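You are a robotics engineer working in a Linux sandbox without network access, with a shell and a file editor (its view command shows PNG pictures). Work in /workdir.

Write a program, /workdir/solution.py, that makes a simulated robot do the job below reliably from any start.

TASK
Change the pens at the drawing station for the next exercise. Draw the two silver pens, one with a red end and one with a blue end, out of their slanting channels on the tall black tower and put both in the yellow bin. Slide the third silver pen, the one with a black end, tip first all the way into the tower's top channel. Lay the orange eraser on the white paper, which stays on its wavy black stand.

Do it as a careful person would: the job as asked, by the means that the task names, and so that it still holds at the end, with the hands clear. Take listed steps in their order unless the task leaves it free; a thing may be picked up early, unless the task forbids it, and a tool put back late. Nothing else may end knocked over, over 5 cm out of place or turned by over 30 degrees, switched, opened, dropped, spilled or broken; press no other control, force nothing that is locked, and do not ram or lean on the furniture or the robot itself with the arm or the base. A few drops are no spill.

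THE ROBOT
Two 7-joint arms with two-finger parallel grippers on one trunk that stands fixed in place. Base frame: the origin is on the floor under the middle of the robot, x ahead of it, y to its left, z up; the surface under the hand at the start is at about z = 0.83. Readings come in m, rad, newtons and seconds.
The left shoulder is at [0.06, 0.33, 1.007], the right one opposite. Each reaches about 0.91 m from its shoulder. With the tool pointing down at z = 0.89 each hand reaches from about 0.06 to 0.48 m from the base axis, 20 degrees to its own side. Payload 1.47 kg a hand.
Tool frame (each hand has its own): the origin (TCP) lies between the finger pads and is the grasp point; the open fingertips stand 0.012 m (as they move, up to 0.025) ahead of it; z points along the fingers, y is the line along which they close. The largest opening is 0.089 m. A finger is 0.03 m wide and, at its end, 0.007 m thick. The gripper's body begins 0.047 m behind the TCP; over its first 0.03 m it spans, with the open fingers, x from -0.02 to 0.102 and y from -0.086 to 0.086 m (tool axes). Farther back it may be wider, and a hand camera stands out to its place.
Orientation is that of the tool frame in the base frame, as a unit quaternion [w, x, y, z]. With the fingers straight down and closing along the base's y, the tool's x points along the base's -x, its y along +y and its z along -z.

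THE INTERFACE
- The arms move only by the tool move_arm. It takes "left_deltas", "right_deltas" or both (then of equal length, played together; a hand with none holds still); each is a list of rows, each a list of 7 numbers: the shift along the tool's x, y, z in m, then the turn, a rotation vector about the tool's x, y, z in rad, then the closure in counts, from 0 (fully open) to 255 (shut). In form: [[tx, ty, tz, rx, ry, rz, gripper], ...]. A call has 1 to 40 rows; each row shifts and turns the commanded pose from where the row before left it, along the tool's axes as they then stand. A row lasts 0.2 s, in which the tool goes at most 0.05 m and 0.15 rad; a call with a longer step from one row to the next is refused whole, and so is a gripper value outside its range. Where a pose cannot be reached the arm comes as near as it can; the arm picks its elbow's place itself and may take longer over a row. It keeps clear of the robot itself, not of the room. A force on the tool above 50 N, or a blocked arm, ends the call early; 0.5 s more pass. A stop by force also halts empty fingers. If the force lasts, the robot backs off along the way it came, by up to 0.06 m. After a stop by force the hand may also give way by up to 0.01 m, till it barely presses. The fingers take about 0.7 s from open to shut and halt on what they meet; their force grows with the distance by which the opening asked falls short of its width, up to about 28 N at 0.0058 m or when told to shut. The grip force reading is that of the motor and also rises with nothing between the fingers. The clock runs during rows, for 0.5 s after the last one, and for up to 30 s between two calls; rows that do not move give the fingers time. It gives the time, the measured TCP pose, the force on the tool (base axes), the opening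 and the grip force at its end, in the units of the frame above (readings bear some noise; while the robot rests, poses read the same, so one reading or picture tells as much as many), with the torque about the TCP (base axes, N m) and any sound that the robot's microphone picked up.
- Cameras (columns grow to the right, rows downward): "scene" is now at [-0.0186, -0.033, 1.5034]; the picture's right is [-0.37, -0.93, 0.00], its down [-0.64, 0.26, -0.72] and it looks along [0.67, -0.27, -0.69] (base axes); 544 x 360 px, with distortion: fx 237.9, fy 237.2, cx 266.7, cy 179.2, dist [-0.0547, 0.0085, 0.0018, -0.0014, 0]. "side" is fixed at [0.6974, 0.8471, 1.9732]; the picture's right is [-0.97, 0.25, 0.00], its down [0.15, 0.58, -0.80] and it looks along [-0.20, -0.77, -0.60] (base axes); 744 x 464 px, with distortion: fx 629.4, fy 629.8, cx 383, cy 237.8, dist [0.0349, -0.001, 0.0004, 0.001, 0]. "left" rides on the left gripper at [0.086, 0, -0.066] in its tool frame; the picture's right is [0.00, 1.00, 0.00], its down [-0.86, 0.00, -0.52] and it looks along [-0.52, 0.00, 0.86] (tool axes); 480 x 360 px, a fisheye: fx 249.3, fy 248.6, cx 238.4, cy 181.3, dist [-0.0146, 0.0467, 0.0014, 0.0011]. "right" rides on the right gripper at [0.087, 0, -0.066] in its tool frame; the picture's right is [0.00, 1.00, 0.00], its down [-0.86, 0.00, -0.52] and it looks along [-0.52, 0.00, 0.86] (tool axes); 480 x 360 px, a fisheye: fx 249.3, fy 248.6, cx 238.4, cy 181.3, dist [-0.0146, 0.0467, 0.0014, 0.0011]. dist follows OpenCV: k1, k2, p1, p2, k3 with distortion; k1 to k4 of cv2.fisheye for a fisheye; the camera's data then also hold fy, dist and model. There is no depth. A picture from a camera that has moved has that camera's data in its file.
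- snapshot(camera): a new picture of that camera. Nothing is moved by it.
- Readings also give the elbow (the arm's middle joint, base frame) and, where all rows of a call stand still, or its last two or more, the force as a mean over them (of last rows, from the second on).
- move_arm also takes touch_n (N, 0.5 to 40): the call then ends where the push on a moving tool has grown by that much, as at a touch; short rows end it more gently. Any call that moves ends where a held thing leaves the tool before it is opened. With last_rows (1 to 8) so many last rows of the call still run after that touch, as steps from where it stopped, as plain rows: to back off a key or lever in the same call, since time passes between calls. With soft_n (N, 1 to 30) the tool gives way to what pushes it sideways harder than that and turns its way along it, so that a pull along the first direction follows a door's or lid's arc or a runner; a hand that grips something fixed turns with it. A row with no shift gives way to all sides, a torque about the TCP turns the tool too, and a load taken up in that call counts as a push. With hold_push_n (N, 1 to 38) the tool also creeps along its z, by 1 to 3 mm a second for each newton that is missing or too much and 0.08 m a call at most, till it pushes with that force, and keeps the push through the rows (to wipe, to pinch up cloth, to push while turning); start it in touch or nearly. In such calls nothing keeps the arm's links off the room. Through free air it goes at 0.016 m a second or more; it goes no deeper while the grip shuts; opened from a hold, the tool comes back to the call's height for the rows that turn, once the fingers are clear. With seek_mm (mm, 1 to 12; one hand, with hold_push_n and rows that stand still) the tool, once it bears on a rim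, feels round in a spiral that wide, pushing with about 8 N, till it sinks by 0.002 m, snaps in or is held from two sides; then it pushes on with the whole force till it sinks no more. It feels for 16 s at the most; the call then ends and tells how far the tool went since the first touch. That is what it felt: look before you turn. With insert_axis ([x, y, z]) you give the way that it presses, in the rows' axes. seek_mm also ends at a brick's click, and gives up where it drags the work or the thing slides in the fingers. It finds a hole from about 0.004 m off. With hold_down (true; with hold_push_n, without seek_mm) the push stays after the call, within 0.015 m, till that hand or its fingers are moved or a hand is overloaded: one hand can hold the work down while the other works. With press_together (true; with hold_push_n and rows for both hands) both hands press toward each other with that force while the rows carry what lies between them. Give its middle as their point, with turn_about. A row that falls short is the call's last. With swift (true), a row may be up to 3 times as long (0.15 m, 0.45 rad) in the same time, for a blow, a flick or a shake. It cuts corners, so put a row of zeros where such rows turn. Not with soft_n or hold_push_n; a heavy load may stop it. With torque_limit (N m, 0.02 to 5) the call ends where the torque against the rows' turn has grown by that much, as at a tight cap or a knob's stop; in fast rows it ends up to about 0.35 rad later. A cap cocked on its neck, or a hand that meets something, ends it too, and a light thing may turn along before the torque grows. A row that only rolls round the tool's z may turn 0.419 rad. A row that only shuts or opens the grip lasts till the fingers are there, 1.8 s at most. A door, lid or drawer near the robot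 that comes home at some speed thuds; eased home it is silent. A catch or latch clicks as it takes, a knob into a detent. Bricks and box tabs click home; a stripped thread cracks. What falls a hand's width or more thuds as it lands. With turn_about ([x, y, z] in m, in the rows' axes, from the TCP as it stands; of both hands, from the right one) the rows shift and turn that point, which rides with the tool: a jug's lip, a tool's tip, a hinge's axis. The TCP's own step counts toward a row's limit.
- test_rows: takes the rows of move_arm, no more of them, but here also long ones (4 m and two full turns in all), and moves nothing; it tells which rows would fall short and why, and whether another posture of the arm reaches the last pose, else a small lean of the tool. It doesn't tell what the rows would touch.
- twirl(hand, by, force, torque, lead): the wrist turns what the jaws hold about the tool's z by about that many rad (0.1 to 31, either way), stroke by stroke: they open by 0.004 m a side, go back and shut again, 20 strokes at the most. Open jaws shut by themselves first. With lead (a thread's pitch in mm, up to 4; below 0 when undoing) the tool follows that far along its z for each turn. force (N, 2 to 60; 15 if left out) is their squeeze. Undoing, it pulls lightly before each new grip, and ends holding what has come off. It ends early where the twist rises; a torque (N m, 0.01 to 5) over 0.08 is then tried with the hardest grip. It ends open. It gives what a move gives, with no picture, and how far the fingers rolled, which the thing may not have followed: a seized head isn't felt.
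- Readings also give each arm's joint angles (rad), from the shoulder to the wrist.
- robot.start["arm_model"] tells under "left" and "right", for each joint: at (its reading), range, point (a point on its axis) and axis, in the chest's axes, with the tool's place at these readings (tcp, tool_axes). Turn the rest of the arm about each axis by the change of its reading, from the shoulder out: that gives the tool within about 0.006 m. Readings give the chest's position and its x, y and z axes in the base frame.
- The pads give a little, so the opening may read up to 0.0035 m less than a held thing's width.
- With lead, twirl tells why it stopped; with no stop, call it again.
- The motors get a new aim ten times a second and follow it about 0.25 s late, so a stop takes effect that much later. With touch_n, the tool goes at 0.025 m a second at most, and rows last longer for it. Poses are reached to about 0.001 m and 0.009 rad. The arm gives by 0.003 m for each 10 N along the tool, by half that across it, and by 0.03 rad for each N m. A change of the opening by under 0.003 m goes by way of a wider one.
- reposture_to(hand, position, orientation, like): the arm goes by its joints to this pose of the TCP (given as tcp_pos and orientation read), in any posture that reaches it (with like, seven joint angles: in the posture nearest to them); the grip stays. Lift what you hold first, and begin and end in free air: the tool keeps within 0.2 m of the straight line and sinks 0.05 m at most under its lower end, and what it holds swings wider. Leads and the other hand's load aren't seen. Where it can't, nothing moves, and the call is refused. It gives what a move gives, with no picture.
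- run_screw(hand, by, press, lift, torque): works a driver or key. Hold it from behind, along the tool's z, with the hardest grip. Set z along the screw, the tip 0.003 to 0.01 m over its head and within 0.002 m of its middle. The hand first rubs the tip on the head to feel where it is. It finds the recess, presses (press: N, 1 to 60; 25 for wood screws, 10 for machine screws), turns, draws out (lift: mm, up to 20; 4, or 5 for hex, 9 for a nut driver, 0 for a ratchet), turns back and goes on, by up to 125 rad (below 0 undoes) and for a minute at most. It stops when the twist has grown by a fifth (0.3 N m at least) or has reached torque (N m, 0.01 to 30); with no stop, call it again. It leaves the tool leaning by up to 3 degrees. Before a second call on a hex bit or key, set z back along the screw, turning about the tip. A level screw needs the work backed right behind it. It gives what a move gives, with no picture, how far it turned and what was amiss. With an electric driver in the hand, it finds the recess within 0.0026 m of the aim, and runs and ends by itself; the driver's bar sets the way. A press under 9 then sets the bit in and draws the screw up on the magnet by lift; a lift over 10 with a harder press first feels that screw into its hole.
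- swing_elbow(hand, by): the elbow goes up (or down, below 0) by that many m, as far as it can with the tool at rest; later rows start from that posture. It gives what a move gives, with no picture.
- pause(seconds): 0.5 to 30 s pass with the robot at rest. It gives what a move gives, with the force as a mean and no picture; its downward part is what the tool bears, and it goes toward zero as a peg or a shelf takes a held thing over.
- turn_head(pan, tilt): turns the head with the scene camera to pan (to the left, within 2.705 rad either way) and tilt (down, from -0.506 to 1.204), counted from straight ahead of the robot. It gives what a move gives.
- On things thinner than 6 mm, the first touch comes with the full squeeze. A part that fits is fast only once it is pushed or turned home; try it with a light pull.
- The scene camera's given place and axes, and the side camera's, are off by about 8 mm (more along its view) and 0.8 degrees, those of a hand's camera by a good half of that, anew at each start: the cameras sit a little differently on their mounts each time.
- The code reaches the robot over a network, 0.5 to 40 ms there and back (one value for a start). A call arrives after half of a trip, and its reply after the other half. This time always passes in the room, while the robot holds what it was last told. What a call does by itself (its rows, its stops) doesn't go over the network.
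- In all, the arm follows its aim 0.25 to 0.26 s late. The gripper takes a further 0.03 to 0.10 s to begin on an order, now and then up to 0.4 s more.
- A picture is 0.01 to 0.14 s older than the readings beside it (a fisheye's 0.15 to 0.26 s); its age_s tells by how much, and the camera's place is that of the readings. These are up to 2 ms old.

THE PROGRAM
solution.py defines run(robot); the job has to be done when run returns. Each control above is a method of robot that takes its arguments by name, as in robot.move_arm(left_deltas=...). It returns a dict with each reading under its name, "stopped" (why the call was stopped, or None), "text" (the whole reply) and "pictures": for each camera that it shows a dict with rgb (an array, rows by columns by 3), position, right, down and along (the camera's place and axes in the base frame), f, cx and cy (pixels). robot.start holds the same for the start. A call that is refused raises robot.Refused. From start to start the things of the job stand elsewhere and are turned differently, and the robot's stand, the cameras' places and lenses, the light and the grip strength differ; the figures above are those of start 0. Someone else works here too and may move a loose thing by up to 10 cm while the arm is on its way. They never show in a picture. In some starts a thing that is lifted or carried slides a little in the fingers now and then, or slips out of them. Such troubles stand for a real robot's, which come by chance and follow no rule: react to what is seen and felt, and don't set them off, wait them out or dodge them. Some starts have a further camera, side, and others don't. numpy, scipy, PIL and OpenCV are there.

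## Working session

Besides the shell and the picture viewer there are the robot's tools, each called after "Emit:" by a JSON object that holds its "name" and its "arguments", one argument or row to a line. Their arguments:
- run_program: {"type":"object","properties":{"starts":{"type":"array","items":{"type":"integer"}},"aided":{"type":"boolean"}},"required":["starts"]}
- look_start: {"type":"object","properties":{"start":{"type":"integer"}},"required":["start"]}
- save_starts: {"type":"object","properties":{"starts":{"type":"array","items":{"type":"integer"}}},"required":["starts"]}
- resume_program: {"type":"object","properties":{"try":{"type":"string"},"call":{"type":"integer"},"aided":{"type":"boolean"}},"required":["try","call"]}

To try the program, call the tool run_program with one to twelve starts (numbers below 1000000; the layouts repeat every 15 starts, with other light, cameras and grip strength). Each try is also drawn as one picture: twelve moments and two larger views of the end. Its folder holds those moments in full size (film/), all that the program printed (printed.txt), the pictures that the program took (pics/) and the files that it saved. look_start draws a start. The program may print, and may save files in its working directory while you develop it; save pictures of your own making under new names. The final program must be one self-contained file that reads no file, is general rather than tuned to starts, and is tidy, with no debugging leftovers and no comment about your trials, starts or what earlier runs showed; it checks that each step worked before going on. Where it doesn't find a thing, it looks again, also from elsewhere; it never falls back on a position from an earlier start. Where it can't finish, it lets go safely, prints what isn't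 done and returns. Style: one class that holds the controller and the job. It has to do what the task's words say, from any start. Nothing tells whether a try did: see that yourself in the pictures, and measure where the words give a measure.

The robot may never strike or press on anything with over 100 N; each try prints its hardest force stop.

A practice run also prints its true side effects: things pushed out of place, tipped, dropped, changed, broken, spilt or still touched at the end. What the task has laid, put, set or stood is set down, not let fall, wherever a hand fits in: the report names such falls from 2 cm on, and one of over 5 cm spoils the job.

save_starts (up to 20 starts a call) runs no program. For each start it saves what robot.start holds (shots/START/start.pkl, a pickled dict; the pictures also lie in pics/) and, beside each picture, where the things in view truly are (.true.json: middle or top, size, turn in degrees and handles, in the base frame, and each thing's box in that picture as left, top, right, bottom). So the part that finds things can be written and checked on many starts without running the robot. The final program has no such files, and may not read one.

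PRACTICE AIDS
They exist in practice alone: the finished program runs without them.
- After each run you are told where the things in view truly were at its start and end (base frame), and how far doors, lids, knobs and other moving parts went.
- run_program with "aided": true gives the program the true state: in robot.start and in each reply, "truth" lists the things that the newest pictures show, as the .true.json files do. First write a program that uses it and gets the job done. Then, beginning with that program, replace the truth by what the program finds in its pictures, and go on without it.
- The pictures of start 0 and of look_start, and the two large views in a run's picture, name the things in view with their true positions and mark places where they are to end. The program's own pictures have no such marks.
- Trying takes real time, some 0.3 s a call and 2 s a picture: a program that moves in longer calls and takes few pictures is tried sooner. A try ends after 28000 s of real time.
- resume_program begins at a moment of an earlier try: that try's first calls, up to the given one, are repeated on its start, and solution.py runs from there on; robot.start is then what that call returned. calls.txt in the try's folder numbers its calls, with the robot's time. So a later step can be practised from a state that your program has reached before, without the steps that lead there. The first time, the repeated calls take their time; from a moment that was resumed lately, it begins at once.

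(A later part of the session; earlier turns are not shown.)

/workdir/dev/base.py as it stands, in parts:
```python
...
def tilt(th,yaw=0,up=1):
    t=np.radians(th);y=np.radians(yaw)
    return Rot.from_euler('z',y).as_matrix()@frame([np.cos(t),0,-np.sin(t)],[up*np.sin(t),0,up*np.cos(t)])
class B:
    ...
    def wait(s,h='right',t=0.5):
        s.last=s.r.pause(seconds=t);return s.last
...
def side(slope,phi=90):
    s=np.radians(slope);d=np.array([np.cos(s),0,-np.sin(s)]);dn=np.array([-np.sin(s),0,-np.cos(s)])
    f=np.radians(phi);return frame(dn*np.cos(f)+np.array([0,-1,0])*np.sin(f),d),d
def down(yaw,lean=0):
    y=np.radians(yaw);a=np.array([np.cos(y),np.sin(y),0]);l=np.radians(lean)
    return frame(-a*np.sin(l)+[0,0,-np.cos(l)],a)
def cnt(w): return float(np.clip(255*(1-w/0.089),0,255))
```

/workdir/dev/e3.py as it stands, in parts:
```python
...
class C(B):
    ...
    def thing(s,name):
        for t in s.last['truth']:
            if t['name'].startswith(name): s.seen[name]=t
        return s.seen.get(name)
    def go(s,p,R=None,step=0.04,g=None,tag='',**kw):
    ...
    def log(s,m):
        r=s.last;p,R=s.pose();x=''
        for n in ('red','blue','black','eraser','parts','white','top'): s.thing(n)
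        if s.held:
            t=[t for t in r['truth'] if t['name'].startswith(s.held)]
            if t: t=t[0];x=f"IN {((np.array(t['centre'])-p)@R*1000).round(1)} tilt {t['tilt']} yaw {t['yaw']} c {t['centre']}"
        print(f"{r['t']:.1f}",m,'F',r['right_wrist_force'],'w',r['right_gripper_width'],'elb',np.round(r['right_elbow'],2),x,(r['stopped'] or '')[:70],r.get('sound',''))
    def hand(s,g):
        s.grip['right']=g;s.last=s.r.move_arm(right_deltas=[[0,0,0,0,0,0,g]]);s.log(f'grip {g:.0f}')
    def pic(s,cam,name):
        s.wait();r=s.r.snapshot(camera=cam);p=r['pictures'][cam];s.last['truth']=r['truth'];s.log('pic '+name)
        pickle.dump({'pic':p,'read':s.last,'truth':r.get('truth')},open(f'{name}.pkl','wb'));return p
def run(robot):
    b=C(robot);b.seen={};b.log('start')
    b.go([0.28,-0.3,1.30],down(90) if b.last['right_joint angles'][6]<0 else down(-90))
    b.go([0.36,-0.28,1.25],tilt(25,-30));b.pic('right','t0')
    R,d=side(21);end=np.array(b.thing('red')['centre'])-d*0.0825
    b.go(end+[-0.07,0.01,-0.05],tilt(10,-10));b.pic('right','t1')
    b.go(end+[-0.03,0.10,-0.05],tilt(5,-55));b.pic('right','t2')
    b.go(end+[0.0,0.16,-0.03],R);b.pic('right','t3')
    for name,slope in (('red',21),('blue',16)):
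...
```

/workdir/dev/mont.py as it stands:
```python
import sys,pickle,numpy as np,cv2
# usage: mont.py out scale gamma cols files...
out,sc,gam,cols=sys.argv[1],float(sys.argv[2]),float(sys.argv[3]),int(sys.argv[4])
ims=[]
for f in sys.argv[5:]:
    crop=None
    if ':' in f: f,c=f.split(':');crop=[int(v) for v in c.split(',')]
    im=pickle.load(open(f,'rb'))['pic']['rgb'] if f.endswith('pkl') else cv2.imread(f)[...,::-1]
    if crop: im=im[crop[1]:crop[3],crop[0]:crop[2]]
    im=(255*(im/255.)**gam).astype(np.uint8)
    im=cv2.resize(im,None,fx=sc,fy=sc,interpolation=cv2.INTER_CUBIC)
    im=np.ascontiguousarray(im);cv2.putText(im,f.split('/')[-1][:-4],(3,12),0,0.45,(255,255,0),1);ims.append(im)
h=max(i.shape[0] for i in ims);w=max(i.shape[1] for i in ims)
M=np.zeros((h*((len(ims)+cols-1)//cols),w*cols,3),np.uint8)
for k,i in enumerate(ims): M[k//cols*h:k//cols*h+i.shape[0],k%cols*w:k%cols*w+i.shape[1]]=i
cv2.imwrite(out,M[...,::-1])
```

Emit:
{"name": "run_program", "arguments": {
  "starts": [1,2,5,9],
  "aided": true
}}

```text
start 1: the program ran to its end; ended at 182 s after 126 calls; force stops 0; side effects: none; picture: runs/006_start1/film.png
truly, at the start (base frame, m): red plotting pen middle [0.675, -0.415, 1.187], turned -29.0 degrees; parts bin middle [0.378, -0.479, 0.892], turned 134.0 degrees; blue plotting pen middle [0.677, -0.412, 1.129], turned 35.0 degrees; black plotting pen middle [0.4, -0.162, 0.839], turned 90.0 degrees; top pen channel top [0.741, -0.413, 1.162], turned 0.0 degrees; eraser middle [0.312, -0.216, 0.836], turned -43.0 degrees; white paper middle [0.663, -0.06, 0.969]; aluminium cube middle [0.439, 0.339, 0.85], turned 89.0 degrees; aluminium cube middle [0.439, 0.297, 0.85], turned 91.0 degrees; aluminium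 cube middle [0.439, 0.255, 0.85], turned 90.0 degrees; aluminium cube middle [0.481, 0.339, 0.85], turned 89.0 degrees; aluminium cube middle [0.481, 0.297, 0.85], turned 91.0 degrees; aluminium cube middle [0.481, 0.255, 0.85], turned 89.0 degrees; silver cube tray middle [0.481, 0.297, 0.835], turned 90.0 degrees; aluminium cube middle [0.523, 0.339, 0.85], turned 91.0 degrees; aluminium cube middle [0.523, 0.297, 0.85], turned 90.0 degrees
truly, at the end (base frame, m): red plotting pen middle [0.678, -0.413, 1.186], turned 63.0 degrees; parts bin middle [0.376, -0.478, 0.892], turned 133.0 degrees; blue plotting pen middle [0.386, -0.458, 0.843], turned -45.0 degrees; black plotting pen middle [0.488, -0.269, 0.839], turned 8.0 degrees; top pen channel top [0.741, -0.413, 1.162], turned 0.0 degrees; eraser middle [0.312, -0.216, 0.836], turned -43.0 degrees; white paper middle [0.663, -0.066, 0.969]; aluminium cube middle [0.636, -0.452, 0.971], turned 90.0 degrees; aluminium cube middle [0.439, 0.339, 0.85], turned 89.0 degrees; aluminium cube middle [0.439, 0.297, 0.85], turned 91.0 degrees; aluminium cube middle [0.439, 0.255, 0.85], turned 90.0 degrees; aluminium cube middle [0.481, 0.339, 0.85], turned 89.0 degrees; aluminium cube middle [0.481, 0.297, 0.85], turned 91.0 degrees; aluminium cube middle [0.481, 0.255, 0.85], turned 89.0 degrees; silver cube tray middle [0.481, 0.297, 0.835], turned 90.0 degrees; aluminium cube middle [0.523, 0.339, 0.85], turned 91.0 degrees
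truly, parts that move: reference pin slides from 0 (shut) to 35 (open) mm: 0 at the start, 0 to 0 on the way, 0 at the end
.232] err [ 0.2 -1.2 -2.5] 0.008 F [0.4, -0.7, 0.1] w 0.0 elb [ 0.18 -0.06  1.06]   
154.8 go  [ 0.56  -0.338  1.232] err [ 1.3 -2.1 -1.4] 0.008 F [-0.4, -0.2, 0.3] w 0.0 elb [ 0.17 -0.06  1.06]   
155.8 pic k9 F [0.5, 0.2, -0.2] w 0.0 elb [ 0.17 -0.06  1.06]   
159.3 go  [ 0.418 -0.312  1.17 ] err [-0.2 -0.1  3.5] 0.006 F [0.0, 0.6, 0.2] w 0.0506 elb [ 0.1  -0.13  1.23]   
161.0 go  [ 0.312 -0.216  1.05 ] err [2.2 1.4 1.9] 0.011 F [0.1, 0.9, 0.2] w 0.0506 elb [ 0.02 -0.04  1.07]   
162.0 pic e0 F [-0.3, -0.4, -0.6] w 0.0506 elb [ 0.02 -0.04  1.07]   
163.4 go  [ 0.312 -0.216  0.92 ] err [ 0.   0.4 -0.4] 0.004 F [0.4, -0.5, 0.5] w 0.0506 elb [ 0.03 -0.05  0.93]   
164.4 pic e1 F [1.1, -0.6, -0.7] w 0.0506 elb [ 0.03 -0.04  0.93]   
165.8 go  [ 0.312 -0.216  0.858] err [-1.1 -0.5 37.4] 0.002 F [0.1, -0.6, -0.4] w 0.0506 elb [ 0.02 -0.05  0.91]   
167.0 grip 255 F [-0.1, 0.0, -0.3] w 0.0002 elb [ 0.02 -0.05  0.91] IN [ 0.5 -0.8 59.5] tilt 0 yaw -43.0 c [0.312, -0.216, 0.836]  
168.0 pic e2 F [0.8, 0.9, -0.2] w 0.0002 elb [ 0.02 -0.05  0.91] IN [ 0.5 -0.8 59.5] tilt 0 yaw -43.0 c [0.312, -0.216, 0.836]  
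169.7 go  [ 0.312 -0.216  1.06 ] err [ 0.3 -0.9  1.4] 0.002 F [-0.2, -0.2, 0.3] w 0.0002 elb [ 0.03 -0.04  1.07] IN [ -1.   -0.9 225.4] tilt 0 yaw -43.0 c [0.312, -0.216, 0.836]  
172.1 go  [ 0.633 -0.06   1.06 ] err [ 0.4  2.9 -4.6] 0.006 F [-0.2, 0.4, -0.2] w 0.0002 elb [ 0.26 -0.16  1.14] IN [-333.6  128.7  220.9] tilt 0 yaw -43.0 c [0.312, -0.216, 0.836]  
173.1 pic e3 F [1.1, -0.5, 0.1] w 0.0002 elb [ 0.26 -0.16  1.14] IN [-334.5  129.2  220.4] tilt 0 yaw -43.0 c [0.312, -0.216, 0.836]  
176.8 go  [ 0.633 -0.06   0.96 ] err [ 0.8  2.3 27.5] 0.006 F [0.0, -0.1, 0.9] w 0.0002 elb [ 0.24 -0.11  1.11] IN [-334.4  128.5  152.4] tilt 0 yaw -43.0 c [0.312, -0.216, 0.836] stopped in row 3 (right hand): the force on the tool changed by as muc 
177.9 grip 140 F [-0.2, 0.8, 4.0] w 0.0401 elb [ 0.24 -0.12  1.11] IN [-333.7  129.4  155.6] tilt 0 yaw -43.0 c [0.312, -0.216, 0.836]  
178.9 go  [ 0.633 -0.06   1.06 ] err [-1.  -2.5 -0.3] 0.006 F [1.0, 0.1, -0.1] w 0.0401 elb [ 0.26 -0.15  1.15] IN [-332.9  126.3  221.8] tilt 0 yaw -43.0 c [0.312, -0.216, 0.836]  
179.9 pic e4 F [-0.1, 0.6, -0.5] w 0.0401 elb [ 0.26 -0.15  1.15] IN [-333.   126.7  221.6] tilt 0 yaw -43.0 c [0.312, -0.216, 0.836]  
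182.3 go  [ 0.35 -0.25  1.15] err [-1.5 -2.6 -3.5] 0.004 F [0.0, -0.1, -0.4] w 0.089 elb [ 0.07 -0.07  1.16] IN [-36.4 -35.4 310.6] tilt 0 yaw -43.0 c [0.312, -0.216, 0.836]

start 2: the program ran to its end; ended at 122 s after 109 calls; force stops 0; side effects: none; picture: runs/006_start2/film.png
truly, at the start (base frame, m): red plotting pen middle [0.725, -0.515, 1.187], turned -29.0 degrees; parts bin middle [0.495, -0.486, 0.892], turned -57.0 degrees; blue plotting pen middle [0.727, -0.512, 1.129], turned 35.0 degrees; black plotting pen middle [0.45, -0.262, 0.839], turned 90.0 degrees; top pen channel top [0.791, -0.513, 1.162], turned 0.0 degrees; eraser middle [0.558, -0.156, 0.836], turned -134.0 degrees; white paper middle [0.713, -0.16, 0.969]; aluminium cube middle [0.489, 0.239, 0.85], turned 89.0 degrees; aluminium cube middle [0.489, 0.197, 0.85], turned 91.0 degrees; aluminium cube middle [0.531, 0.239, 0.85], turned 89.0 degrees; aluminium cube middle [0.489, 0.155, 0.85], turned 90.0 degrees
truly, at the end (base frame, m): red plotting pen middle [0.725, -0.515, 1.187], turned -29.0 degrees; parts bin middle [0.49, -0.48, 0.892], turned -59.0 degrees; blue plotting pen middle [0.727, -0.512, 1.129], turned 35.0 degrees; black plotting pen middle [0.45, -0.262, 0.839], turned 90.0 degrees; top pen channel top [0.791, -0.513, 1.162], turned 0.0 degrees; eraser middle [0.558, -0.156, 0.836], turned -134.0 degrees; white paper middle [0.713, -0.16, 0.969]; aluminium cube middle [0.686, -0.552, 0.971], turned 90.0 degrees; aluminium cube middle [0.489, 0.239, 0.85], turned 89.0 degrees; aluminium cube middle [0.489, 0.197, 0.85], turned 91.0 degrees; aluminium cube middle [0.531, 0.239, 0.85], turned 89.0 degrees; aluminium cube middle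 [0.489, 0.155, 0.85], turned 90.0 degrees
truly, parts that move: reference pin slides from 0 (shut) to 35 (open) mm: 0 at the start, 0 to 0 on the way, 0 at the end
.970 F [-0.6, 0.2, 0.4] w 0.0 elb [ 0.21 -0.53  1.17] IN [  78.9 -138.4  156.6] tilt 89 yaw 90.0 c [0.45, -0.262, 0.839]  
106.0 go  [ 0.468 -0.412  1.17 ] err [ -7.   -0.8 -93. ] 0.324 F [0.0, 0.0, -1.0] w 0.0 elb [ 0.2  -0.47  1.23] IN [  33.7 -150.9  235.8] tilt 89 yaw 90.0 c [0.45, -0.262, 0.839]  
106.7 go  [ 0.535 -0.498  1.261] err [ -74.2   84.8 -182.1] 1.542 F [0.4, -0.8, 0.0] w 0.0 elb [ 0.2  -0.47  1.23] IN [  34.3 -155.6  234.8] tilt 89 yaw 90.0 c [0.45, -0.262, 0.839]  
107.7 pic k5 F [-0.7, -0.1, 0.7] w 0.0 elb [ 0.2  -0.47  1.23] IN [  34.  -155.2  235. ] tilt 89 yaw 90.0 c [0.45, -0.262, 0.839]  
108.5 go  [ 0.573 -0.498  1.247] err [-109.8   84.3 -166.4] 1.517 F [-0.3, 1.0, 1.4] w 0.0 elb [ 0.2  -0.46  1.24] IN [  33.5 -162.3  232. ] tilt 89 yaw 90.0 c [0.45, -0.262, 0.839]  
109.2 go  [ 0.643 -0.498  1.22 ] err [-179.2   83.4 -139.6] 1.506 F [0.8, -0.3, 0.2] w 0.0 elb [ 0.2  -0.46  1.23] IN [  33.2 -166.1  229.9] tilt 89 yaw 90.0 c [0.45, -0.262, 0.839]  
110.2 pic k7 F [-0.6, -0.7, -0.2] w 0.0 elb [ 0.2  -0.46  1.23] IN [  33.2 -166.1  230. ] tilt 89 yaw 90.0 c [0.45, -0.262, 0.839]  
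111.3 grip 158 F [0.6, -0.5, -0.2] w 0.0339 elb [ 0.2  -0.46  1.23] IN [  33.2 -166.1  230. ] tilt 89 yaw 90.0 c [0.45, -0.262, 0.839]  
112.1 go  [ 0.577 -0.498  1.245] err [-112.6   82.4 -162.3] 1.480 F [0.1, -0.6, 0.5] w 0.0339 elb [ 0.2  -0.45  1.24] IN [  33.8 -173.5  227.6] tilt 89 yaw 90.0 c [0.45, -0.262, 0.839]  
113.2 grip 255 F [-0.5, -1.0, 0.1] w 0.0 elb [ 0.2  -0.45  1.24] IN [  33.7 -173.5  227.6] tilt 89 yaw 90.0 c [0.45, -0.262, 0.839]  
113.9 go  [ 0.647 -0.498  1.218] err [-181.    81.6 -135.5] 1.455 F [-0.4, 0.8, -0.9] w 0.0 elb [ 0.2  -0.45  1.24] IN [  33.  -180.6  222.8] tilt 89 yaw 90.0 c [0.45, -0.262, 0.839]  
114.9 pic k8 F [0.1, 1.1, 0.3] w 0.0 elb [ 0.2  -0.45  1.24] IN [  33.1 -180.5  222.9] tilt 89 yaw 90.0 c [0.45, -0.262, 0.839]  
115.7 go  [ 0.61  -0.498  1.232] err [-141.6   81.6 -148.4] 1.437 F [0.9, 0.5, -0.4] w 0.0 elb [ 0.2  -0.45  1.24]   
116.4 go  [ 0.61  -0.438  1.232] err [-140.4   21.2 -146.5] 1.410 F [0.1, -0.4, 0.8] w 0.0 elb [ 0.2  -0.44  1.24]   
117.4 pic k9 F [0.3, 0.9, 0.1] w 0.0 elb [ 0.2  -0.44  1.24]   
118.6 go  [ 0.468 -0.412  1.17 ] err [  1.5  -4.4 -80.4] 0.337 F [0.4, 0.1, 0.1] w 0.0505 elb [ 0.2  -0.44  1.25]   
120.5 go  [ 0.558 -0.156  1.05 ] err [ -58.6 -166.1   24.4] 0.351 F [0.1, 0.5, 0.0] w 0.0505 elb [ 0.24 -0.4   1.23]   
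121.5 pic e0 F [0.4, -0.1, -0.2] w 0.0505 elb [ 0.24 -0.4   1.23]

start 5: the program ran to its end; ended at 190 s after 126 calls; force stops 0; side effects: none; picture: runs/006_start5/film.png
truly, at the start (base frame, m): red plotting pen middle [0.675, -0.515, 1.187], turned -29.0 degrees; parts bin middle [0.489, -0.614, 0.892], turned 88.0 degrees; blue plotting pen middle [0.677, -0.512, 1.129], turned 35.0 degrees; black plotting pen middle [0.4, -0.262, 0.839], turned 90.0 degrees; top pen channel top [0.741, -0.513, 1.162], turned 0.0 degrees; eraser middle [0.451, -0.343, 0.836], turned 121.0 degrees; white paper middle [0.663, -0.16, 0.969]; aluminium cube middle [0.439, 0.239, 0.85], turned 89.0 degrees; aluminium cube middle [0.439, 0.197, 0.85], turned 91.0 degrees; aluminium cube middle [0.481, 0.239, 0.85], turned 89.0 degrees; aluminium cube middle [0.481, 0.197, 0.85], turned 91.0 degrees; aluminium cube middle [0.439, 0.155, 0.85], turned 90.0 degrees; aluminium cube middle [0.523, 0.239, 0.85], turned 91.0 degrees; silver cube tray middle [0.481, 0.197, 0.835], turned 90.0 degrees; aluminium cube middle [0.481, 0.155, 0.85], turned 89.0 degrees; aluminium cube middle [0.523, 0.197, 0.85], turned 90.0 degrees
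truly, at the end (base frame, m): red plotting pen middle [0.678, -0.513, 1.186], turned -66.0 degrees; parts bin middle [0.489, -0.615, 0.892], turned 88.0 degrees; blue plotting pen middle [0.676, -0.511, 1.129], turned 35.0 degrees; black plotting pen middle [0.506, -0.338, 0.839], turned 93.0 degrees; top pen channel top [0.741, -0.513, 1.162], turned 0.0 degrees; eraser middle [0.631, -0.16, 0.968], turned -175.0 degrees; white paper middle [0.663, -0.16, 0.969]; aluminium cube middle [0.439, 0.239, 0.85], turned 89.0 degrees; aluminium cube middle [0.439, 0.197, 0.85], turned 91.0 degrees; aluminium cube middle [0.481, 0.239, 0.85], turned 89.0 degrees; aluminium cube middle [0.481, 0.197, 0.85], turned 91.0 degrees; aluminium cube middle [0.439, 0.155, 0.85], turned 90.0 degrees; aluminium cube middle [0.523, 0.239, 0.85], turned 91.0 degrees; silver cube tray middle [0.481, 0.197, 0.835], turned 90.0 degrees; aluminium cube middle [0.481, 0.155, 0.85], turned 89.0 degrees; aluminium cube middle [0.523, 0.197, 0.85], turned 90.0 degrees
truly, parts that move: reference pin slides from 0 (shut) to 35 (open) mm: 0 at the start, 0 to 0 on the way, 0 at the end
go  [ 0.56  -0.498  1.232] err [1.6 0.  1.5] 0.006 F [0.0, -0.4, 0.4] w 0.0002 elb [ 0.2  -0.08  1.1 ]   
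161.8 go  [ 0.56  -0.438  1.232] err [ 0.2 -0.4  0.8] 0.003 F [-0.1, -0.8, -0.6] w 0.0002 elb [ 0.18 -0.07  1.1 ]   
162.8 pic k9 F [0.7, -0.3, 0.7] w 0.0002 elb [ 0.18 -0.07  1.1 ]   
166.1 go  [ 0.418 -0.412  1.17 ] err [-0.2  0.4 -1. ] 0.007 F [-0.4, 0.1, -0.6] w 0.0502 elb [ 0.1  -0.18  1.26]   
167.6 go  [ 0.464 -0.323  1.05 ] err [ 0.3 -1.  -0.6] 0.011 F [0.2, 0.2, -0.5] w 0.0502 elb [ 0.12 -0.1   1.19]   
168.6 pic e0 F [0.0, 0.1, 0.7] w 0.0502 elb [ 0.12 -0.1   1.19]   
170.0 go  [ 0.464 -0.323  0.92 ] err [ 0.7  1.2 -2. ] 0.004 F [-0.3, -0.4, 0.1] w 0.0502 elb [ 0.12 -0.08  1.15]   
171.0 pic e1 F [-0.3, -0.3, -0.1] w 0.0502 elb [ 0.12 -0.08  1.15]   
173.9 go  [ 0.464 -0.323  0.858] err [ 0.5 -0.2  0.6] 0.003 F [-0.5, -0.1, -0.2] w 0.0502 elb [ 0.13 -0.07  1.14]   
175.1 grip 255 F [-0.3, -0.8, 0.9] w 0.0219 elb [ 0.12 -0.07  1.14] IN [-0.5 -0.2 22.6] tilt 0 yaw 143.0 c [0.464, -0.323, 0.836]  
176.1 pic e2 F [-0.2, -0.8, 1.1] w 0.0219 elb [ 0.12 -0.07  1.14] IN [-0.5 -0.1 22.6] tilt 0 yaw 143.0 c [0.464, -0.323, 0.836]  
178.6 go  [ 0.464 -0.323  1.06 ] err [-1.2  3.4 -0.2] 0.004 F [0.9, -0.5, -0.8] w 0.0219 elb [ 0.12 -0.1   1.2 ] IN [-0.3 -0.6 22.8] tilt 0 yaw 143.0 c [0.463, -0.319, 1.037]  
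180.3 go  [ 0.633 -0.16   1.06 ] err [ 1.3 -3.6 -0.7] 0.005 F [0.4, -1.6, 0.4] w 0.0219 elb [ 0.23 -0.16  1.19] IN [-0.3  0.5 25.3] tilt 0 yaw -175.0 c [0.634, -0.164, 1.034]  
181.3 pic e3 F [0.2, 0.0, -0.3] w 0.0219 elb [ 0.23 -0.16  1.19] IN [-0.1  0.2 24.5] tilt 0 yaw -175.0 c [0.634, -0.163, 1.034]  
184.9 go  [ 0.633 -0.16   0.96 ] err [-1.4 -0.7 34. ] 0.003 F [-0.7, 0.6, -0.1] w 0.0219 elb [ 0.21 -0.13  1.17] IN [ 0.4  0.4 25. ] tilt 0 yaw -175.0 c [0.632, -0.161, 0.969] stopped in row 3 (right hand): the force on the tool changed by as muc 
185.8 grip 140 F [-0.1, -0.4, 0.9] w 0.0401 elb [ 0.21 -0.13  1.17] IN [-0.6 -0.8 25.9] tilt 5 yaw -175.0 c [0.631, -0.16, 0.968]  
186.7 go  [ 0.633 -0.16   1.06 ] err [-0.2  0.8  2.2] 0.008 F [0.8, -0.3, -0.5] w 0.0401 elb [ 0.23 -0.16  1.19] IN [-1.8  0.1 94.2] tilt 5 yaw -175.0 c [0.631, -0.16, 0.968]  
187.7 pic e4 F [0.0, -0.3, 0.1] w 0.0401 elb [ 0.23 -0.16  1.19] IN [-1.2  0.  94.1] tilt 5 yaw -175.0 c [0.631, -0.16, 0.968]  
190.0 go  [ 0.35 -0.25  1.15] err [ 0.  -0.4 -1.1] 0.006 F [1.2, -0.4, 0.2] w 0.0888 elb [ 0.   -0.12  1.21] IN [281.  -89.3 181.4] tilt 5 yaw -175.0 c [0.631, -0.16, 0.968]

start 9: the program ran to its end; ended at 183 s after 126 calls; force stops 0; side effects: pen was dropped, not set down; picture: runs/006_start9/film.png
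truly, at the start (base frame, m): red plotting pen middle [0.725, -0.365, 1.187], turned -29.0 degrees; parts bin middle [0.502, -0.361, 0.892], turned -161.0 degrees; blue plotting pen middle [0.727, -0.362, 1.129], turned 35.0 degrees; black plotting pen middle [0.45, -0.112, 0.839], turned 90.0 degrees; top pen channel top [0.791, -0.363, 1.162], turned 0.0 degrees; eraser middle [0.374, -0.001, 0.836], turned -50.0 degrees; white paper middle [0.713, -0.01, 0.969]; aluminium cube middle [0.489, 0.347, 0.85], turned 91.0 degrees; aluminium cube middle [0.489, 0.305, 0.85], turned 90.0 degrees; aluminium cube middle [0.489, 0.389, 0.85], turned 89.0 degrees; aluminium cube middle [0.531, 0.347, 0.85], turned 91.0 degrees; aluminium cube middle [0.531, 0.305, 0.85], turned 89.0 degrees; aluminium cube middle [0.531, 0.389, 0.85], turned 89.0 degrees; aluminium cube middle [0.573, 0.347, 0.85], turned 90.0 degrees; aluminium cube middle [0.573, 0.305, 0.85], turned 89.0 degrees; silver cube tray middle [0.531, 0.347, 0.835], turned 90.0 degrees
truly, at the end (base frame, m): red plotting pen middle [0.728, -0.362, 1.186], turned -65.0 degrees; parts bin middle [0.503, -0.36, 0.892], turned -162.0 degrees; blue plotting pen middle [0.527, -0.382, 0.843], turned -163.0 degrees; black plotting pen middle [0.48, -0.299, 0.857], turned 68.0 degrees; top pen channel top [0.791, -0.363, 1.162], turned 0.0 degrees; eraser middle [0.665, -0.011, 0.968], turned 2.0 degrees; white paper middle [0.714, -0.018, 0.97]; aluminium cube middle [0.489, 0.347, 0.85], turned 91.0 degrees; aluminium cube middle [0.489, 0.305, 0.85], turned 90.0 degrees; aluminium cube middle [0.489, 0.389, 0.85], turned 89.0 degrees; aluminium cube middle [0.531, 0.347, 0.85], turned 91.0 degrees; aluminium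 cube middle [0.531, 0.305, 0.85], turned 89.0 degrees; aluminium cube middle [0.531, 0.389, 0.85], turned 89.0 degrees; aluminium cube middle [0.573, 0.347, 0.85], turned 90.0 degrees; aluminium cube middle [0.573, 0.305, 0.85], turned 89.0 degrees; silver cube tray middle [0.531, 0.347, 0.835], turned 90.0 degrees
truly, parts that move: reference pin slides from 0 (shut) to 35 (open) mm: 0 at the start, 0 to 0 on the way, 0 at the end
5]  
150.8 go  [ 0.61  -0.348  1.232] err [-6.7 -2.   4.4] 0.020 F [-16.5, 0.8, 3.7] w 0.0158 elb [ 0.2  -0.09  1.13]   
151.9 go  [ 0.61  -0.288  1.232] err [ 5.5  2.9 -4.4] 0.027 F [0.1, 0.0, -0.2] w 0.0158 elb [ 0.2  -0.09  1.12]   
152.9 pic k9 F [0.5, 0.5, -0.4] w 0.0158 elb [ 0.2  -0.09  1.12]   
156.3 go  [ 0.468 -0.262  1.17 ] err [ 0.8  0.  -0.4] 0.013 F [0.5, -1.0, -0.1] w 0.0497 elb [ 0.08 -0.19  1.27]   
158.4 go  [ 0.374 -0.001  1.05 ] err [-1.2  1.6 -2.1] 0.013 F [-0.6, 0.1, 0.5] w 0.0497 elb [-0.01 -0.07  1.14]   
159.4 pic e0 F [-0.4, -0.7, 0.0] w 0.0497 elb [-0.01 -0.08  1.14]   
160.8 go  [ 0.374 -0.001  0.92 ] err [ 0.8 -3.   0.6] 0.005 F [0.0, 0.4, -1.1] w 0.0497 elb [-0.04 -0.06  1.09]   
161.8 pic e1 F [-0.4, 0.6, -1.1] w 0.0497 elb [-0.04 -0.06  1.09]   
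164.9 go  [ 0.374 -0.001  0.858] err [-0.2  1.4 -0.7] 0.004 F [0.6, 0.7, -0.2] w 0.0497 elb [-0.04 -0.06  1.06]   
166.0 grip 255 F [0.0, -0.7, 0.3] w 0.0218 elb [-0.04 -0.06  1.06] IN [ 2.1  0.1 21.3] tilt 0 yaw -50.0 c [0.375, -0.001, 0.836]  
167.1 pic e2 F [0.2, 0.2, 0.5] w 0.0218 elb [-0.04 -0.06  1.06] IN [ 2.1 -0.  21.3] tilt 0 yaw -50.0 c [0.375, -0.001, 0.836]  
168.8 go  [ 0.374 -0.001  1.06 ] err [ 0.8 -0.5  1.5] 0.005 F [-0.2, 0.3, 0.3] w 0.0218 elb [-0.   -0.08  1.15] IN [ 1.8 -0.  21.5] tilt 0 yaw -50.0 c [0.376, -0.003, 1.04]  
170.9 go  [ 0.683 -0.01   1.06 ] err [-57.6   3.1  -0.1] 0.173 F [0.0, 0.2, -1.0] w 0.0218 elb [ 0.29 -0.2   1.14] IN [ 1.5  0.  21.9] tilt 1 yaw -5.0 c [0.627, -0.007, 1.038]  
172.0 pic e3 F [0.1, -0.3, -0.6] w 0.0218 elb [ 0.29 -0.2   1.14] IN [ 1.7  0.4 21.2] tilt 1 yaw -5.0 c [0.627, -0.007, 1.038]  
176.0 go  [ 0.683 -0.01   0.96 ] err [-19.7  -1.4  30.4] 0.052 F [-0.4, 1.0, 1.0] w 0.0218 elb [ 0.31 -0.2   1.11] IN [ 1.7 -0.2 21.4] tilt 0 yaw 2.0 c [0.665, -0.011, 0.969] stopped in row 3 (right hand): the force on the tool changed by as muc 
177.1 grip 140 F [-0.6, -0.2, -0.1] w 0.04 elb [ 0.31 -0.2   1.11] IN [ 1.7 -0.2 22.3] tilt 5 yaw 2.0 c [0.665, -0.011, 0.968]  
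177.9 go  [ 0.683 -0.01   1.06 ] err [-19.8  -1.1 -68.2] 0.052 F [-1.3, -0.2, -0.5] w 0.04 elb [ 0.31 -0.2   1.11] IN [ 1.7  0.1 23.8] tilt 5 yaw 2.0 c [0.665, -0.011, 0.968]  
178.9 pic e4 F [0.4, -0.9, 0.5] w 0.04 elb [ 0.31 -0.2   1.11] IN [ 1.6 -0.1 23.8] tilt 5 yaw 2.0 c [0.665, -0.011, 0.968]  
182.7 go  [ 0.35 -0.25  1.15] err [ 0.4 -0.8  0.3] 0.004 F [-0.2, -0.5, 0.5] w 0.0889 elb [-0.   -0.13  1.21] IN [ 314.8 -240.4  181. ] tilt 5 yaw 2.0 c [0.665, -0.011, 0.968]
```

```bash
cd /workdir/runs; f(){ sed -E 's/err \[[^]]*\] [0-9.]+ //; s/F \[[^]]*\] //; s/stopped in row//; s/\(right hand\)//; s/ +/ /g; s/c \[[^]]*\]//' $1/printed.txt | grep -v ' pic ' | cut -c1-140; }; f 006_start1 | sed -n '9,17p;24,42p'; echo; f 006_start5 | sed -n '11,17p;24,30p;40,48p'; echo; f 006_start9 | sed -n '11,17p;40,54p'; echo;  head -16 006_start2/printed.txt | grep -v ' pic '| cut -c1-110
```

```text
30.3 go [ 0.36 -0.45 1.14] w 0.0892 elb [ 0.01 -0.16 1.25] 
33.8 go [ 0.42 -0.12 1.18] w 0.0892 elb [-0.1 -0.1 1.12] 
36.2 go [ 0.42 -0.25 1.2 ] w 0.0892 elb [-0.06 -0.09 1.13] 
40.1 go [ 0.587 -0.341 1.218] w 0.0349 elb [ 0.19 -0.07 1.06] 
43.1 go [ 0.597 -0.401 1.218] w 0.0349 elb [ 0.21 -0.08 1.06] 
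44.2 grip 255 w 0.0204 elb [ 0.21 -0.08 1.06] IN [85.1 1.9 12.2] tilt 71 yaw -2.0  
47.7 go [ 0.527 -0.401 1.245] w 0.02 elb [ 0.16 -0.05 1.06] IN [85.5 0.9 13.2] tilt 70 yaw 0.0  
48.6 grip 169 w 0.0301 elb [ 0.16 -0.05 1.06] IN [87. -0.3 12.1] tilt 72 yaw 4.0  
50.8 go [ 0.57 -0.401 1.228] w 0.0301 elb [ 0.19 -0.07 1.07] IN [114. -0.2 14.4] tilt 69 yaw 37.0  
73.7 grip 181 w 0.0256 elb [ 0.1 -0.23 1.28] IN [ 299. 153. -327.3] tilt 69 yaw 37.0  
75.4 go [ 0.356 -0.511 1.08 ] w 0.0259 elb [ 0.08 -0.19 1.27] 
78.9 go [ 0.428 -0.365 1.17 ] w 0.0259 elb [ 0.12 -0.15 1.24] 
82.2 go [ 0.587 -0.338 1.153] w 0.0348 elb [ 0.19 -0.06 1.01] 
85.9 go [ 0.597 -0.398 1.153] w 0.0348 elb [ 0.2 -0.07 1.02] 
86.8 grip 255 w 0.0201 elb [ 0.2 -0.07 1.02] IN [88.7 1.5 11.4] tilt 75 yaw -2.0  
90.1 go [ 0.525 -0.398 1.174] w 0.0201 elb [ 0.15 -0.04 1.01] IN [89.4 0.5 14.3] tilt 75 yaw 1.0  
91.0 grip 169 w 0.0298 elb [ 0.14 -0.05 1.01] IN [89. -0.7 16.2] tilt 77 yaw 5.0  
93.3 go [ 0.569 -0.398 1.161] w 0.0298 elb [ 0.18 -0.06 1.02] IN [57.5 -0.7 14.1] tilt 77 yaw 4.0  
94.2 grip 255 w 0.0201 elb [ 0.18 -0.06 1.02] IN [58.5 -1.3 14.7] tilt 73 yaw 1.0  
99.8 go [ 0.472 -0.398 1.189] w 0.0201 elb [ 0.11 -0.04 1.01] IN [58.9 0.7 14.5] tilt 74 yaw 0.0  
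104.0 go [ 0.428 -0.412 1.15 ] w 0.0201 elb [ 0.12 -0.17 1.25] IN [58.9 0.1 14.5] tilt 86 yaw -90.0  
105.8 go [ 0.346 -0.501 1.08 ] w 0.0201 elb [ 0.07 -0.17 1.26] IN [58.6 -0.3 14.1] tilt 86 yaw -46.0  
108.0 go [ 0.346 -0.501 0.99 ] w 0.0201 elb [ 0.08 -0.18 1.26] IN [58.8 -0.4 14.5] tilt 86 yaw -46.0  
114.0 go [ 0.346 -0.501 0.85 ] w 0.0201 elb [ 0.09 -0.21 1.28] IN [59. -0. 14.2] tilt 86 yaw -46.0  4 : the force on the tool changed by as 
115.0 grip 181 w 0.0255 elb [ 0.09 -0.21 1.28] IN [58.3 -3.5 16.1] tilt 89 yaw -46.0  
116.8 go [ 0.346 -0.501 1.08 ] w 0.0255 elb [ 0.07 -0.18 1.27] 
119.6 go [ 0.428 -0.362 1.17 ] w 0.0255 elb [ 0.12 -0.15 1.24] 
122.3 go [ 0.4 -0.162 1.05 ] w 0.0495 elb [-0.02 -0.14 1.22] 

34.9 go [ 0.42 -0.25 1.2 ] w 0.0889 elb [-0.08 -0.11 1.15] 
38.9 go [ 0.587 -0.441 1.218] w 0.0347 elb [ 0.2 -0.08 1.09] 
42.0 go [ 0.597 -0.501 1.218] w 0.0347 elb [ 0.23 -0.1 1.09] 
43.3 grip 255 w 0.02 elb [ 0.22 -0.1 1.09] IN [84.5 -0.6 12.3] tilt 69 yaw 2.0  
46.8 go [ 0.527 -0.501 1.245] w 0.02 elb [ 0.18 -0.07 1.1 ] IN [84.8 0.5 12.2] tilt 69 yaw 1.0  
47.7 grip 169 w 0.0301 elb [ 0.18 -0.07 1.1 ] IN [86.1 1.2 12.1] tilt 73 yaw 2.0  
50.0 go [ 0.57 -0.501 1.228] w 0.0301 elb [ 0.21 -0.08 1.1 ] IN [115.6 -0.9 14.5] tilt 69 yaw -62.0  
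72.4 grip 181 w 0.0257 elb [ 0.21 -0.31 1.26] IN [ 225. -113.3 -326.3] tilt 69 yaw -62.0  
74.1 go [ 0.451 -0.621 1.08 ] w 0.0259 elb [ 0.15 -0.32 1.29] 
77.5 go [ 0.428 -0.465 1.17 ] w 0.0259 elb [ 0.12 -0.22 1.27] 
81.3 go [ 0.587 -0.438 1.153] w 0.0348 elb [ 0.19 -0.07 1.06] 
84.3 go [ 0.597 -0.498 1.153] w 0.0348 elb [ 0.22 -0.08 1.07] 
85.2 grip 255 w 0.0203 elb [ 0.22 -0.08 1.07] IN [82.9 -1.1 16.1] tilt 73 yaw 3.0  
88.8 go [ 0.525 -0.498 1.174] w 0.0203 elb [ 0.17 -0.06 1.07] IN [83.8 -1.1 15.4] tilt 73 yaw 3.0  
117.5 go [ 0.451 -0.608 1.08 ] w 0.0258 elb [ 0.1 -0.37 1.3 ] 
120.0 go [ 0.428 -0.462 1.17 ] w 0.0258 elb [ 0.12 -0.21 1.27] 
122.8 go [ 0.4 -0.262 1.05 ] w 0.05 elb [-0.01 -0.17 1.24] 
124.9 go [ 0.4 -0.262 0.96 ] w 0.05 elb [-0.01 -0.16 1.24] 
126.9 go [ 0.4 -0.3 0.9] w 0.04 elb [ 0.01 -0.17 1.25] 
130.2 go [ 0.4 -0.3 0.856] w 0.04 elb [ 0.03 -0.18 1.26] 
131.5 grip 255 w 0.0162 elb [ 0.03 -0.18 1.26] IN [37.4 0.5 18.4] tilt 89 yaw 118.0  
132.6 go [ 0.4 -0.3 0.9] w 0.0162 elb [ 0.01 -0.17 1.26] IN [37.6 -0.1 19. ] tilt 89 yaw 129.0  
135.1 go [ 0.4 -0.3 1.05] w 0.0157 elb [ 0. -0.17 1.25] IN [36.9 -0.4 18.1] tilt 89 yaw 169.0  

33.3 go [ 0.42 -0.25 1.2 ] w 0.0889 elb [-0.1 -0.13 1.16] 
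37.2 go [ 0.637 -0.291 1.218] w 0.0349 elb [ 0.23 -0.11 1.1 ] 
40.1 go [ 0.647 -0.351 1.218] w 0.0349 elb [ 0.24 -0.11 1.1 ] 
41.3 grip 255 w 0.02 elb [ 0.24 -0.11 1.1 ] IN [83.2 -0.3 15.7] tilt 69 yaw 2.0  
44.8 go [ 0.577 -0.351 1.245] w 0.02 elb [ 0.17 -0.08 1.12] IN [82.6 0.4 14.8] tilt 69 yaw 0.0  
45.8 grip 169 w 0.0302 elb [ 0.17 -0.08 1.12] IN [87.5 -1. 14.7] tilt 72 yaw 2.0  
48.2 go [ 0.62 -0.351 1.228] w 0.0302 elb [ 0.21 -0.09 1.11] IN [115.4 -1.5 14.2] tilt 69 yaw -64.0  
115.1 go [ 0.495 -0.322 1.08 ] w 0.0257 elb [ 0.14 -0.12 1.2 ] 
118.5 go [ 0.478 -0.312 1.17 ] w 0.0257 elb [ 0.1 -0.19 1.27] 
121.2 go [ 0.45 -0.112 1.05 ] w 0.0498 elb [ 0.03 -0.19 1.27] 
123.4 go [ 0.45 -0.112 0.96 ] w 0.0498 elb [ 0.04 -0.18 1.27] 
125.4 go [ 0.45 -0.15 0.9 ] w 0.0401 elb [ 0.04 -0.18 1.27] 
128.8 go [ 0.45 -0.15 0.856] w 0.0401 elb [ 0.06 -0.18 1.26] 
129.9 grip 255 w 0.0159 elb [ 0.06 -0.18 1.26] IN [37.2 0.1 16.8] tilt 89 yaw 93.0  
130.8 go [ 0.45 -0.15 0.9 ] w 0.0157 elb [ 0.05 -0.18 1.27] IN [37.3 -0.1 17. ] tilt 88 yaw 21.0  
133.2 go [ 0.45 -0.15 1.05] w 0.0157 elb [ 0.03 -0.2 1.27] IN [36.9 -0.1 17.2] tilt 88 yaw 18.0  
136.1 go [ 0.468 -0.262 1.17 ] w 0.0157 elb [ 0.09 -0.17 1.26] IN [36.9 -0.7 18.2] tilt 88 yaw -74.0  
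139.4 go [ 0.535 -0.348 1.261] w 0.0157 elb [ 0.13 -0.07 1.14] IN [36.7 -0.2 17.5] tilt 69 yaw 85.0  
141.7 go [ 0.573 -0.348 1.247] w 0.0157 elb [ 0.13 -0.07 1.14] IN [36.4 0.1 17. ] tilt 69 yaw 85.0  1 : the force on the tool changed by as 
142.7 go [ 0.643 -0.348 1.22 ] w 0.0157 elb [ 0.13 -0.07 1.14] IN [36.3 0.3 16.5] tilt 69 yaw 85.0  1 : the force on the tool changed by as 
144.7 grip 158 w 0.0336 elb [ 0.13 -0.08 1.14] IN [35.7 -9.4 16.5] tilt 69 yaw 85.0  
146.8 go [ 0.577 -0.348 1.245] w 0.0336 elb [ 0.17 -0.08 1.13] IN [-6.9 -5.5 14.1] tilt 87 yaw 85.0  

0.0 start F [0.0, 0.4, 0.1] w 0.0888 elb [ 0.02 -0.4   1.3 ]   
2.8 go  [ 0.28 -0.3   1.3 ] err [ 0.6 -0.6  0.7] 0.005 F [-0.2, -0.2, 0.4] w 0.0888 elb [-0.02 -0.38  1.29]   
8.2 go  [ 0.36 -0.28  1.25] err [-0.6  0.8  0.8] 0.006 F [0.3, 0.2, 0.2] w 0.0888 elb [-0.17 -0.16  1.1 ]   
11.7 go  [ 0.578 -0.505  1.167] err [-0.7 -2.2 -1.4] 0.005 F [0.0, -0.2, 0.4] w 0.0888 elb [ 0.03 -0.38  1.3 ]
14.6 go  [ 0.618 -0.415  1.167] err [-0.7  1.2  0.2] 0.006 F [0.4, 0.4, 0.0] w 0.0888 elb [ 0.22 -0.3   1.26] 
18.2 go  [ 0.718 -0.345  1.172] err [-69.7 -47.6  -3.8] 1.434 F [-0.5, 0.3, 0.4] w 0.0888 elb [ 0.31 -0.27  1.
19.9 go  [ 0.638 -0.415  1.187] err [  9.1  21.7 -20. ] 1.422 F [-0.2, 0.7, 0.3] w 0.0888 elb [ 0.31 -0.27  1.
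23.8 go  [ 0.36 -0.2   1.12] err [-1.2 -1.1  3.1] 0.005 F [-0.7, 0.5, -0.1] w 0.0888 elb [ 0.05 -0.32  1.3 ]  
26.7 go  [ 0.36 -0.45  1.14] err [ 0.5  0.5 -2.3] 0.004 F [-0.5, 0.6, 0.8] w 0.0888 elb [ 0.04 -0.44  1.28]   
```

```bash
cd /workdir/runs; f(){ sed -E 's/stopped in row//; s/\(right hand\)//; s/ +/ /g; s/elb \[[^]]*\]//' $1/printed.txt | cut -c1-200; }; f 006_start1 | grep -A7 'pic k2'|tail -6; echo; f 006_start5 | grep -A7 'pic k2'|tail -3;  echo; f 006_start9 | grep -A4 'pic k5'; f 006_start5 | grep -A3 'grip 169' | tail -5;  cd 006_start9;  python3 ../../dev/mont.py /tmp/a.png 1 0.6 3 k5.pkl k7.pkl red2.pkl
```

```text
130.8 grip 255 F [-0.3, -0.4, 0.4] w 0.0161  IN [37.2 0.5 16.8] tilt 89 yaw 103.0 c [0.4, -0.162, 0.839] 
131.8 go [ 0.4 -0.2 0.9] err [ 0.5 -0.9 1. ] 0.006 F [-1.1, 0.1, -0.8] w 0.0161  IN [37.4 0.5 17. ] tilt 89 yaw 122.0 c [0.401, -0.163, 0.884] 
132.8 pic k4 F [0.2, -0.3, -0.7] w 0.0161  IN [37.5 -0.4 16.6] tilt 89 yaw 119.0 c [0.4, -0.163, 0.884] 
134.1 go [ 0.4 -0.2 1.05] err [-0.3 4. 1.8] 0.008 F [-0.3, 0.6, -0.9] w 0.0161  IN [36.5 0.1 16.7] tilt 89 yaw 99.0 c [0.4, -0.159, 1.035] 
136.8 go [ 0.418 -0.312 1.17 ] err [ 4.3 -3.1 -0.1] 0.004 F [0.6, 1.0, -0.9] w 0.0155  IN [37. 0. 17.] tilt 89 yaw 22.0 c [0.459, -0.315, 1.153] 
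140.2 go [ 0.485 -0.398 1.261] err [-2.9 2. -1.5] 0.007 F [-0.3, 0.1, -0.3] w 0.0155  IN [37. 0.1 17.1] tilt 69 yaw 89.0 c [0.517, -0.413, 1.246] 

135.1 go [ 0.4 -0.3 1.05] err [ 0. -1.5 -0.1] 0.011 F [0.1, 0.5, -1.0] w 0.0157  IN [36.9 -0.4 18.1] tilt 89 yaw 169.0 c [0.4, -0.264, 1.032] 
137.8 go [ 0.418 -0.412 1.17 ] err [ 0.2 0.9 -0.6] 0.009 F [1.0, 0.1, -0.6] w 0.0157  IN [37.2 0.2 19.2] tilt 88 yaw 74.0 c [0.455, -0.411, 1.15] 
139.8 go [ 0.485 -0.498 1.261] err [-38.2 48.2 -50.2] 0.892 F [0.8, 1.2, -0.3] w 0.0  IN [ 154.2 -297.2 205. ] tilt 89 yaw 93.0 c [0.506, -0.338, 0.839] 8 : the held thing left the tool; the comma 

140.4 pic k5 F [-0.3, -0.3, -0.2] w 0.0157  IN [37.3 0.3 18.4] tilt 69 yaw 85.0 c [0.571, -0.366, 1.247] 
141.7 go [ 0.573 -0.348 1.247] err [-32.7 -0.9 12.4] 0.005 F [-1.5, -0.4, 0.3] w 0.0157  IN [36.4 0.1 17. ] tilt 69 yaw 85.0 c [0.574, -0.366, 1.246] 1 : the force on the tool changed by as muc 
142.7 go [ 0.643 -0.348 1.22 ] err [-102.5 -0.2 39.2] 0.009 F [-2.9, 0.1, 0.6] w 0.0157  IN [36.3 0.3 16.5] tilt 69 yaw 85.0 c [0.574, -0.365, 1.246] 1 : the force on the tool changed by as muc 
143.7 pic k7 F [-0.8, -0.5, -0.9] w 0.0157  IN [36.8 -0.5 16.5] tilt 69 yaw 86.0 c [0.574, -0.365, 1.245] 
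144.7 grip 158 F [0.7, -1.1, -0.7] w 0.0336  IN [35.7 -9.4 16.5] tilt 69 yaw 85.0 c [0.571, -0.365, 1.237] 
--
89.7 grip 169 F [0.1, -0.4, -0.1] w 0.0298  IN [82.9 -1.4 15.3] tilt 77 yaw 4.0 c [0.604, -0.514, 1.15] 
92.1 go [ 0.569 -0.498 1.161] err [ 0.3 -0.9 0.9] 0.007 F [0.5, 0.9, -1.0] w 0.0298  IN [111.5 -1.5 12.3] tilt 74 yaw 35.0 c [0.676, -0.511, 1.129] 
93.0 grip 255 F [-0.6, 0.1, -0.2] w 0.0  IN [111.5 -1.5 12.3] tilt 74 yaw 35.0 c [0.676, -0.511, 1.129] 
94.0 pic blue2 F [-0.2, -0.2, 1.0] w 0.0  IN [111.5 -1.5 12.3] tilt 74 yaw 35.0 c [0.676, -0.511, 1.129] 
```

View /tmp/a.png

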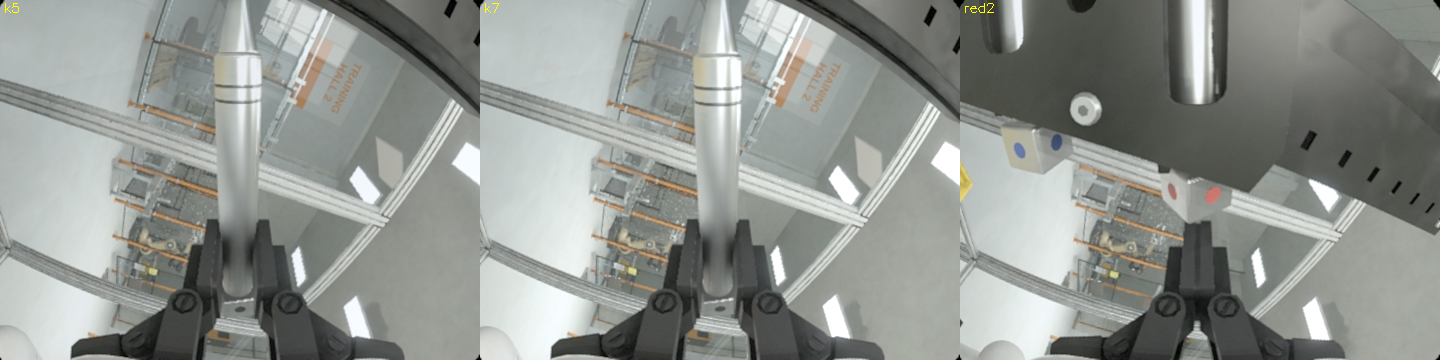

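```bash
cd /workdir/dev; python3 - <<'EOF'
s=open('e3.py').read()
s=s[:s.index('def run(robot)')]
s=s.replace("""print(f"{r['t']:.1f}",m,""","""print(f"{r['t']:.1f}",m,'q',np.round(r['right_joint angles'],1),""").replace("r.get('sound',''))","r.get('sound',''),file=open('log.txt','a'))")
open('c.py','w').write(s)
EOF
cat > e5.py <<'EOF'
def run(robot):
    b=C(robot);b.seen={};b.log('start')
    def up():
        b.last=robot.swing_elbow(hand='right',by=0.3);b.log('elbow '+b.last['text'][-90:].replace('\n','|'))
    b.go([0.28,-0.3,1.30],down(90) if b.last['right_joint angles'][6]<0 else down(-90))
    b.go([0.33,-0.3,1.25],down(0));up()
    b.go([0.36,-0.28,1.25],tilt(35,-30));b.pic('right','t0');up()
    for name,slope in (('red',21),('blue',16)):
        R,d=side(slope);end=np.array(b.thing(name)['centre'])-d*0.0825;n=R[:,1]
        G=end-0.001*d+[0,0.010,0]+0.001*n
        b.go(G+[-0.01,0.06,0],R,g=cnt(0.035));up();b.pic('right','a')
        for L in (0.07,0.08,0.09,0.08):
            b.go(G,R,touch_n=5);b.held=name;b.hand(255)
            b.go(G-d*L,R,touch_n=15)
            b.hand(cnt(0.06));b.wait();b.log('wait')
            b.go(G-d*(L-0.046),R,touch_n=5);b.hand(255)
            b.go(G-d*(0.003),R,touch_n=5);b.hand(cnt(0.035))
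            b.go(G-d*0.075,R,touch_n=8);b.hand(255)
            b.go(G-d*0.01,R,touch_n=5);b.go(G-d*0.03,R);b.hand(cnt(0.035))
        b.go(G+[-0.03,0.06,0],R)
    b.go([0.40,-0.35,1.15],down(0));up()
EOF
cat base.py c.py e5.py > ../solution.py
```

```text
(no output)
```

Emit:
{"name": "run_program", "arguments": {
  "starts": [2],
  "aided": true
}}

```text
start 2: the program ran to its end; ended at 226 s after 131 calls; force stops 0; side effects: none; picture: runs/007_start2/film.png
truly, at the start (base frame, m): red plotting pen middle [0.725, -0.515, 1.187], turned -29.0 degrees; parts bin middle [0.495, -0.486, 0.892], turned -57.0 degrees; blue plotting pen middle [0.727, -0.512, 1.129], turned 35.0 degrees; black plotting pen middle [0.45, -0.262, 0.839], turned 90.0 degrees; top pen channel top [0.791, -0.513, 1.162], turned 0.0 degrees; eraser middle [0.558, -0.156, 0.836], turned -134.0 degrees; white paper middle [0.713, -0.16, 0.969]; aluminium cube middle [0.489, 0.239, 0.85], turned 89.0 degrees; aluminium cube middle [0.489, 0.197, 0.85], turned 91.0 degrees; aluminium cube middle [0.531, 0.239, 0.85], turned 89.0 degrees; aluminium cube middle [0.489, 0.155, 0.85], turned 90.0 degrees
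truly, at the end (base frame, m): red plotting pen middle [0.728, -0.513, 1.186], turned 64.0 degrees; parts bin middle [0.495, -0.486, 0.892], turned -57.0 degrees; blue plotting pen middle [0.728, -0.511, 1.128], turned 38.0 degrees; black plotting pen middle [0.45, -0.262, 0.839], turned 90.0 degrees; top pen channel top [0.791, -0.513, 1.162], turned 0.0 degrees; eraser middle [0.558, -0.156, 0.836], turned -134.0 degrees; white paper middle [0.713, -0.16, 0.969]; aluminium cube middle [0.686, -0.552, 0.971], turned 90.0 degrees; aluminium cube middle [0.489, 0.239, 0.85], turned 89.0 degrees; aluminium cube middle [0.489, 0.197, 0.85], turned 91.0 degrees; aluminium cube middle [0.531, 0.239, 0.85], turned 89.0 degrees; aluminium cube middle [0.489, 0.155, 0.85], turned 90.0 degrees
truly, parts that move: reference pin slides from 0 (shut) to 35 (open) mm: 0 at the start, 0 to 0 on the way, 0 at the end
```

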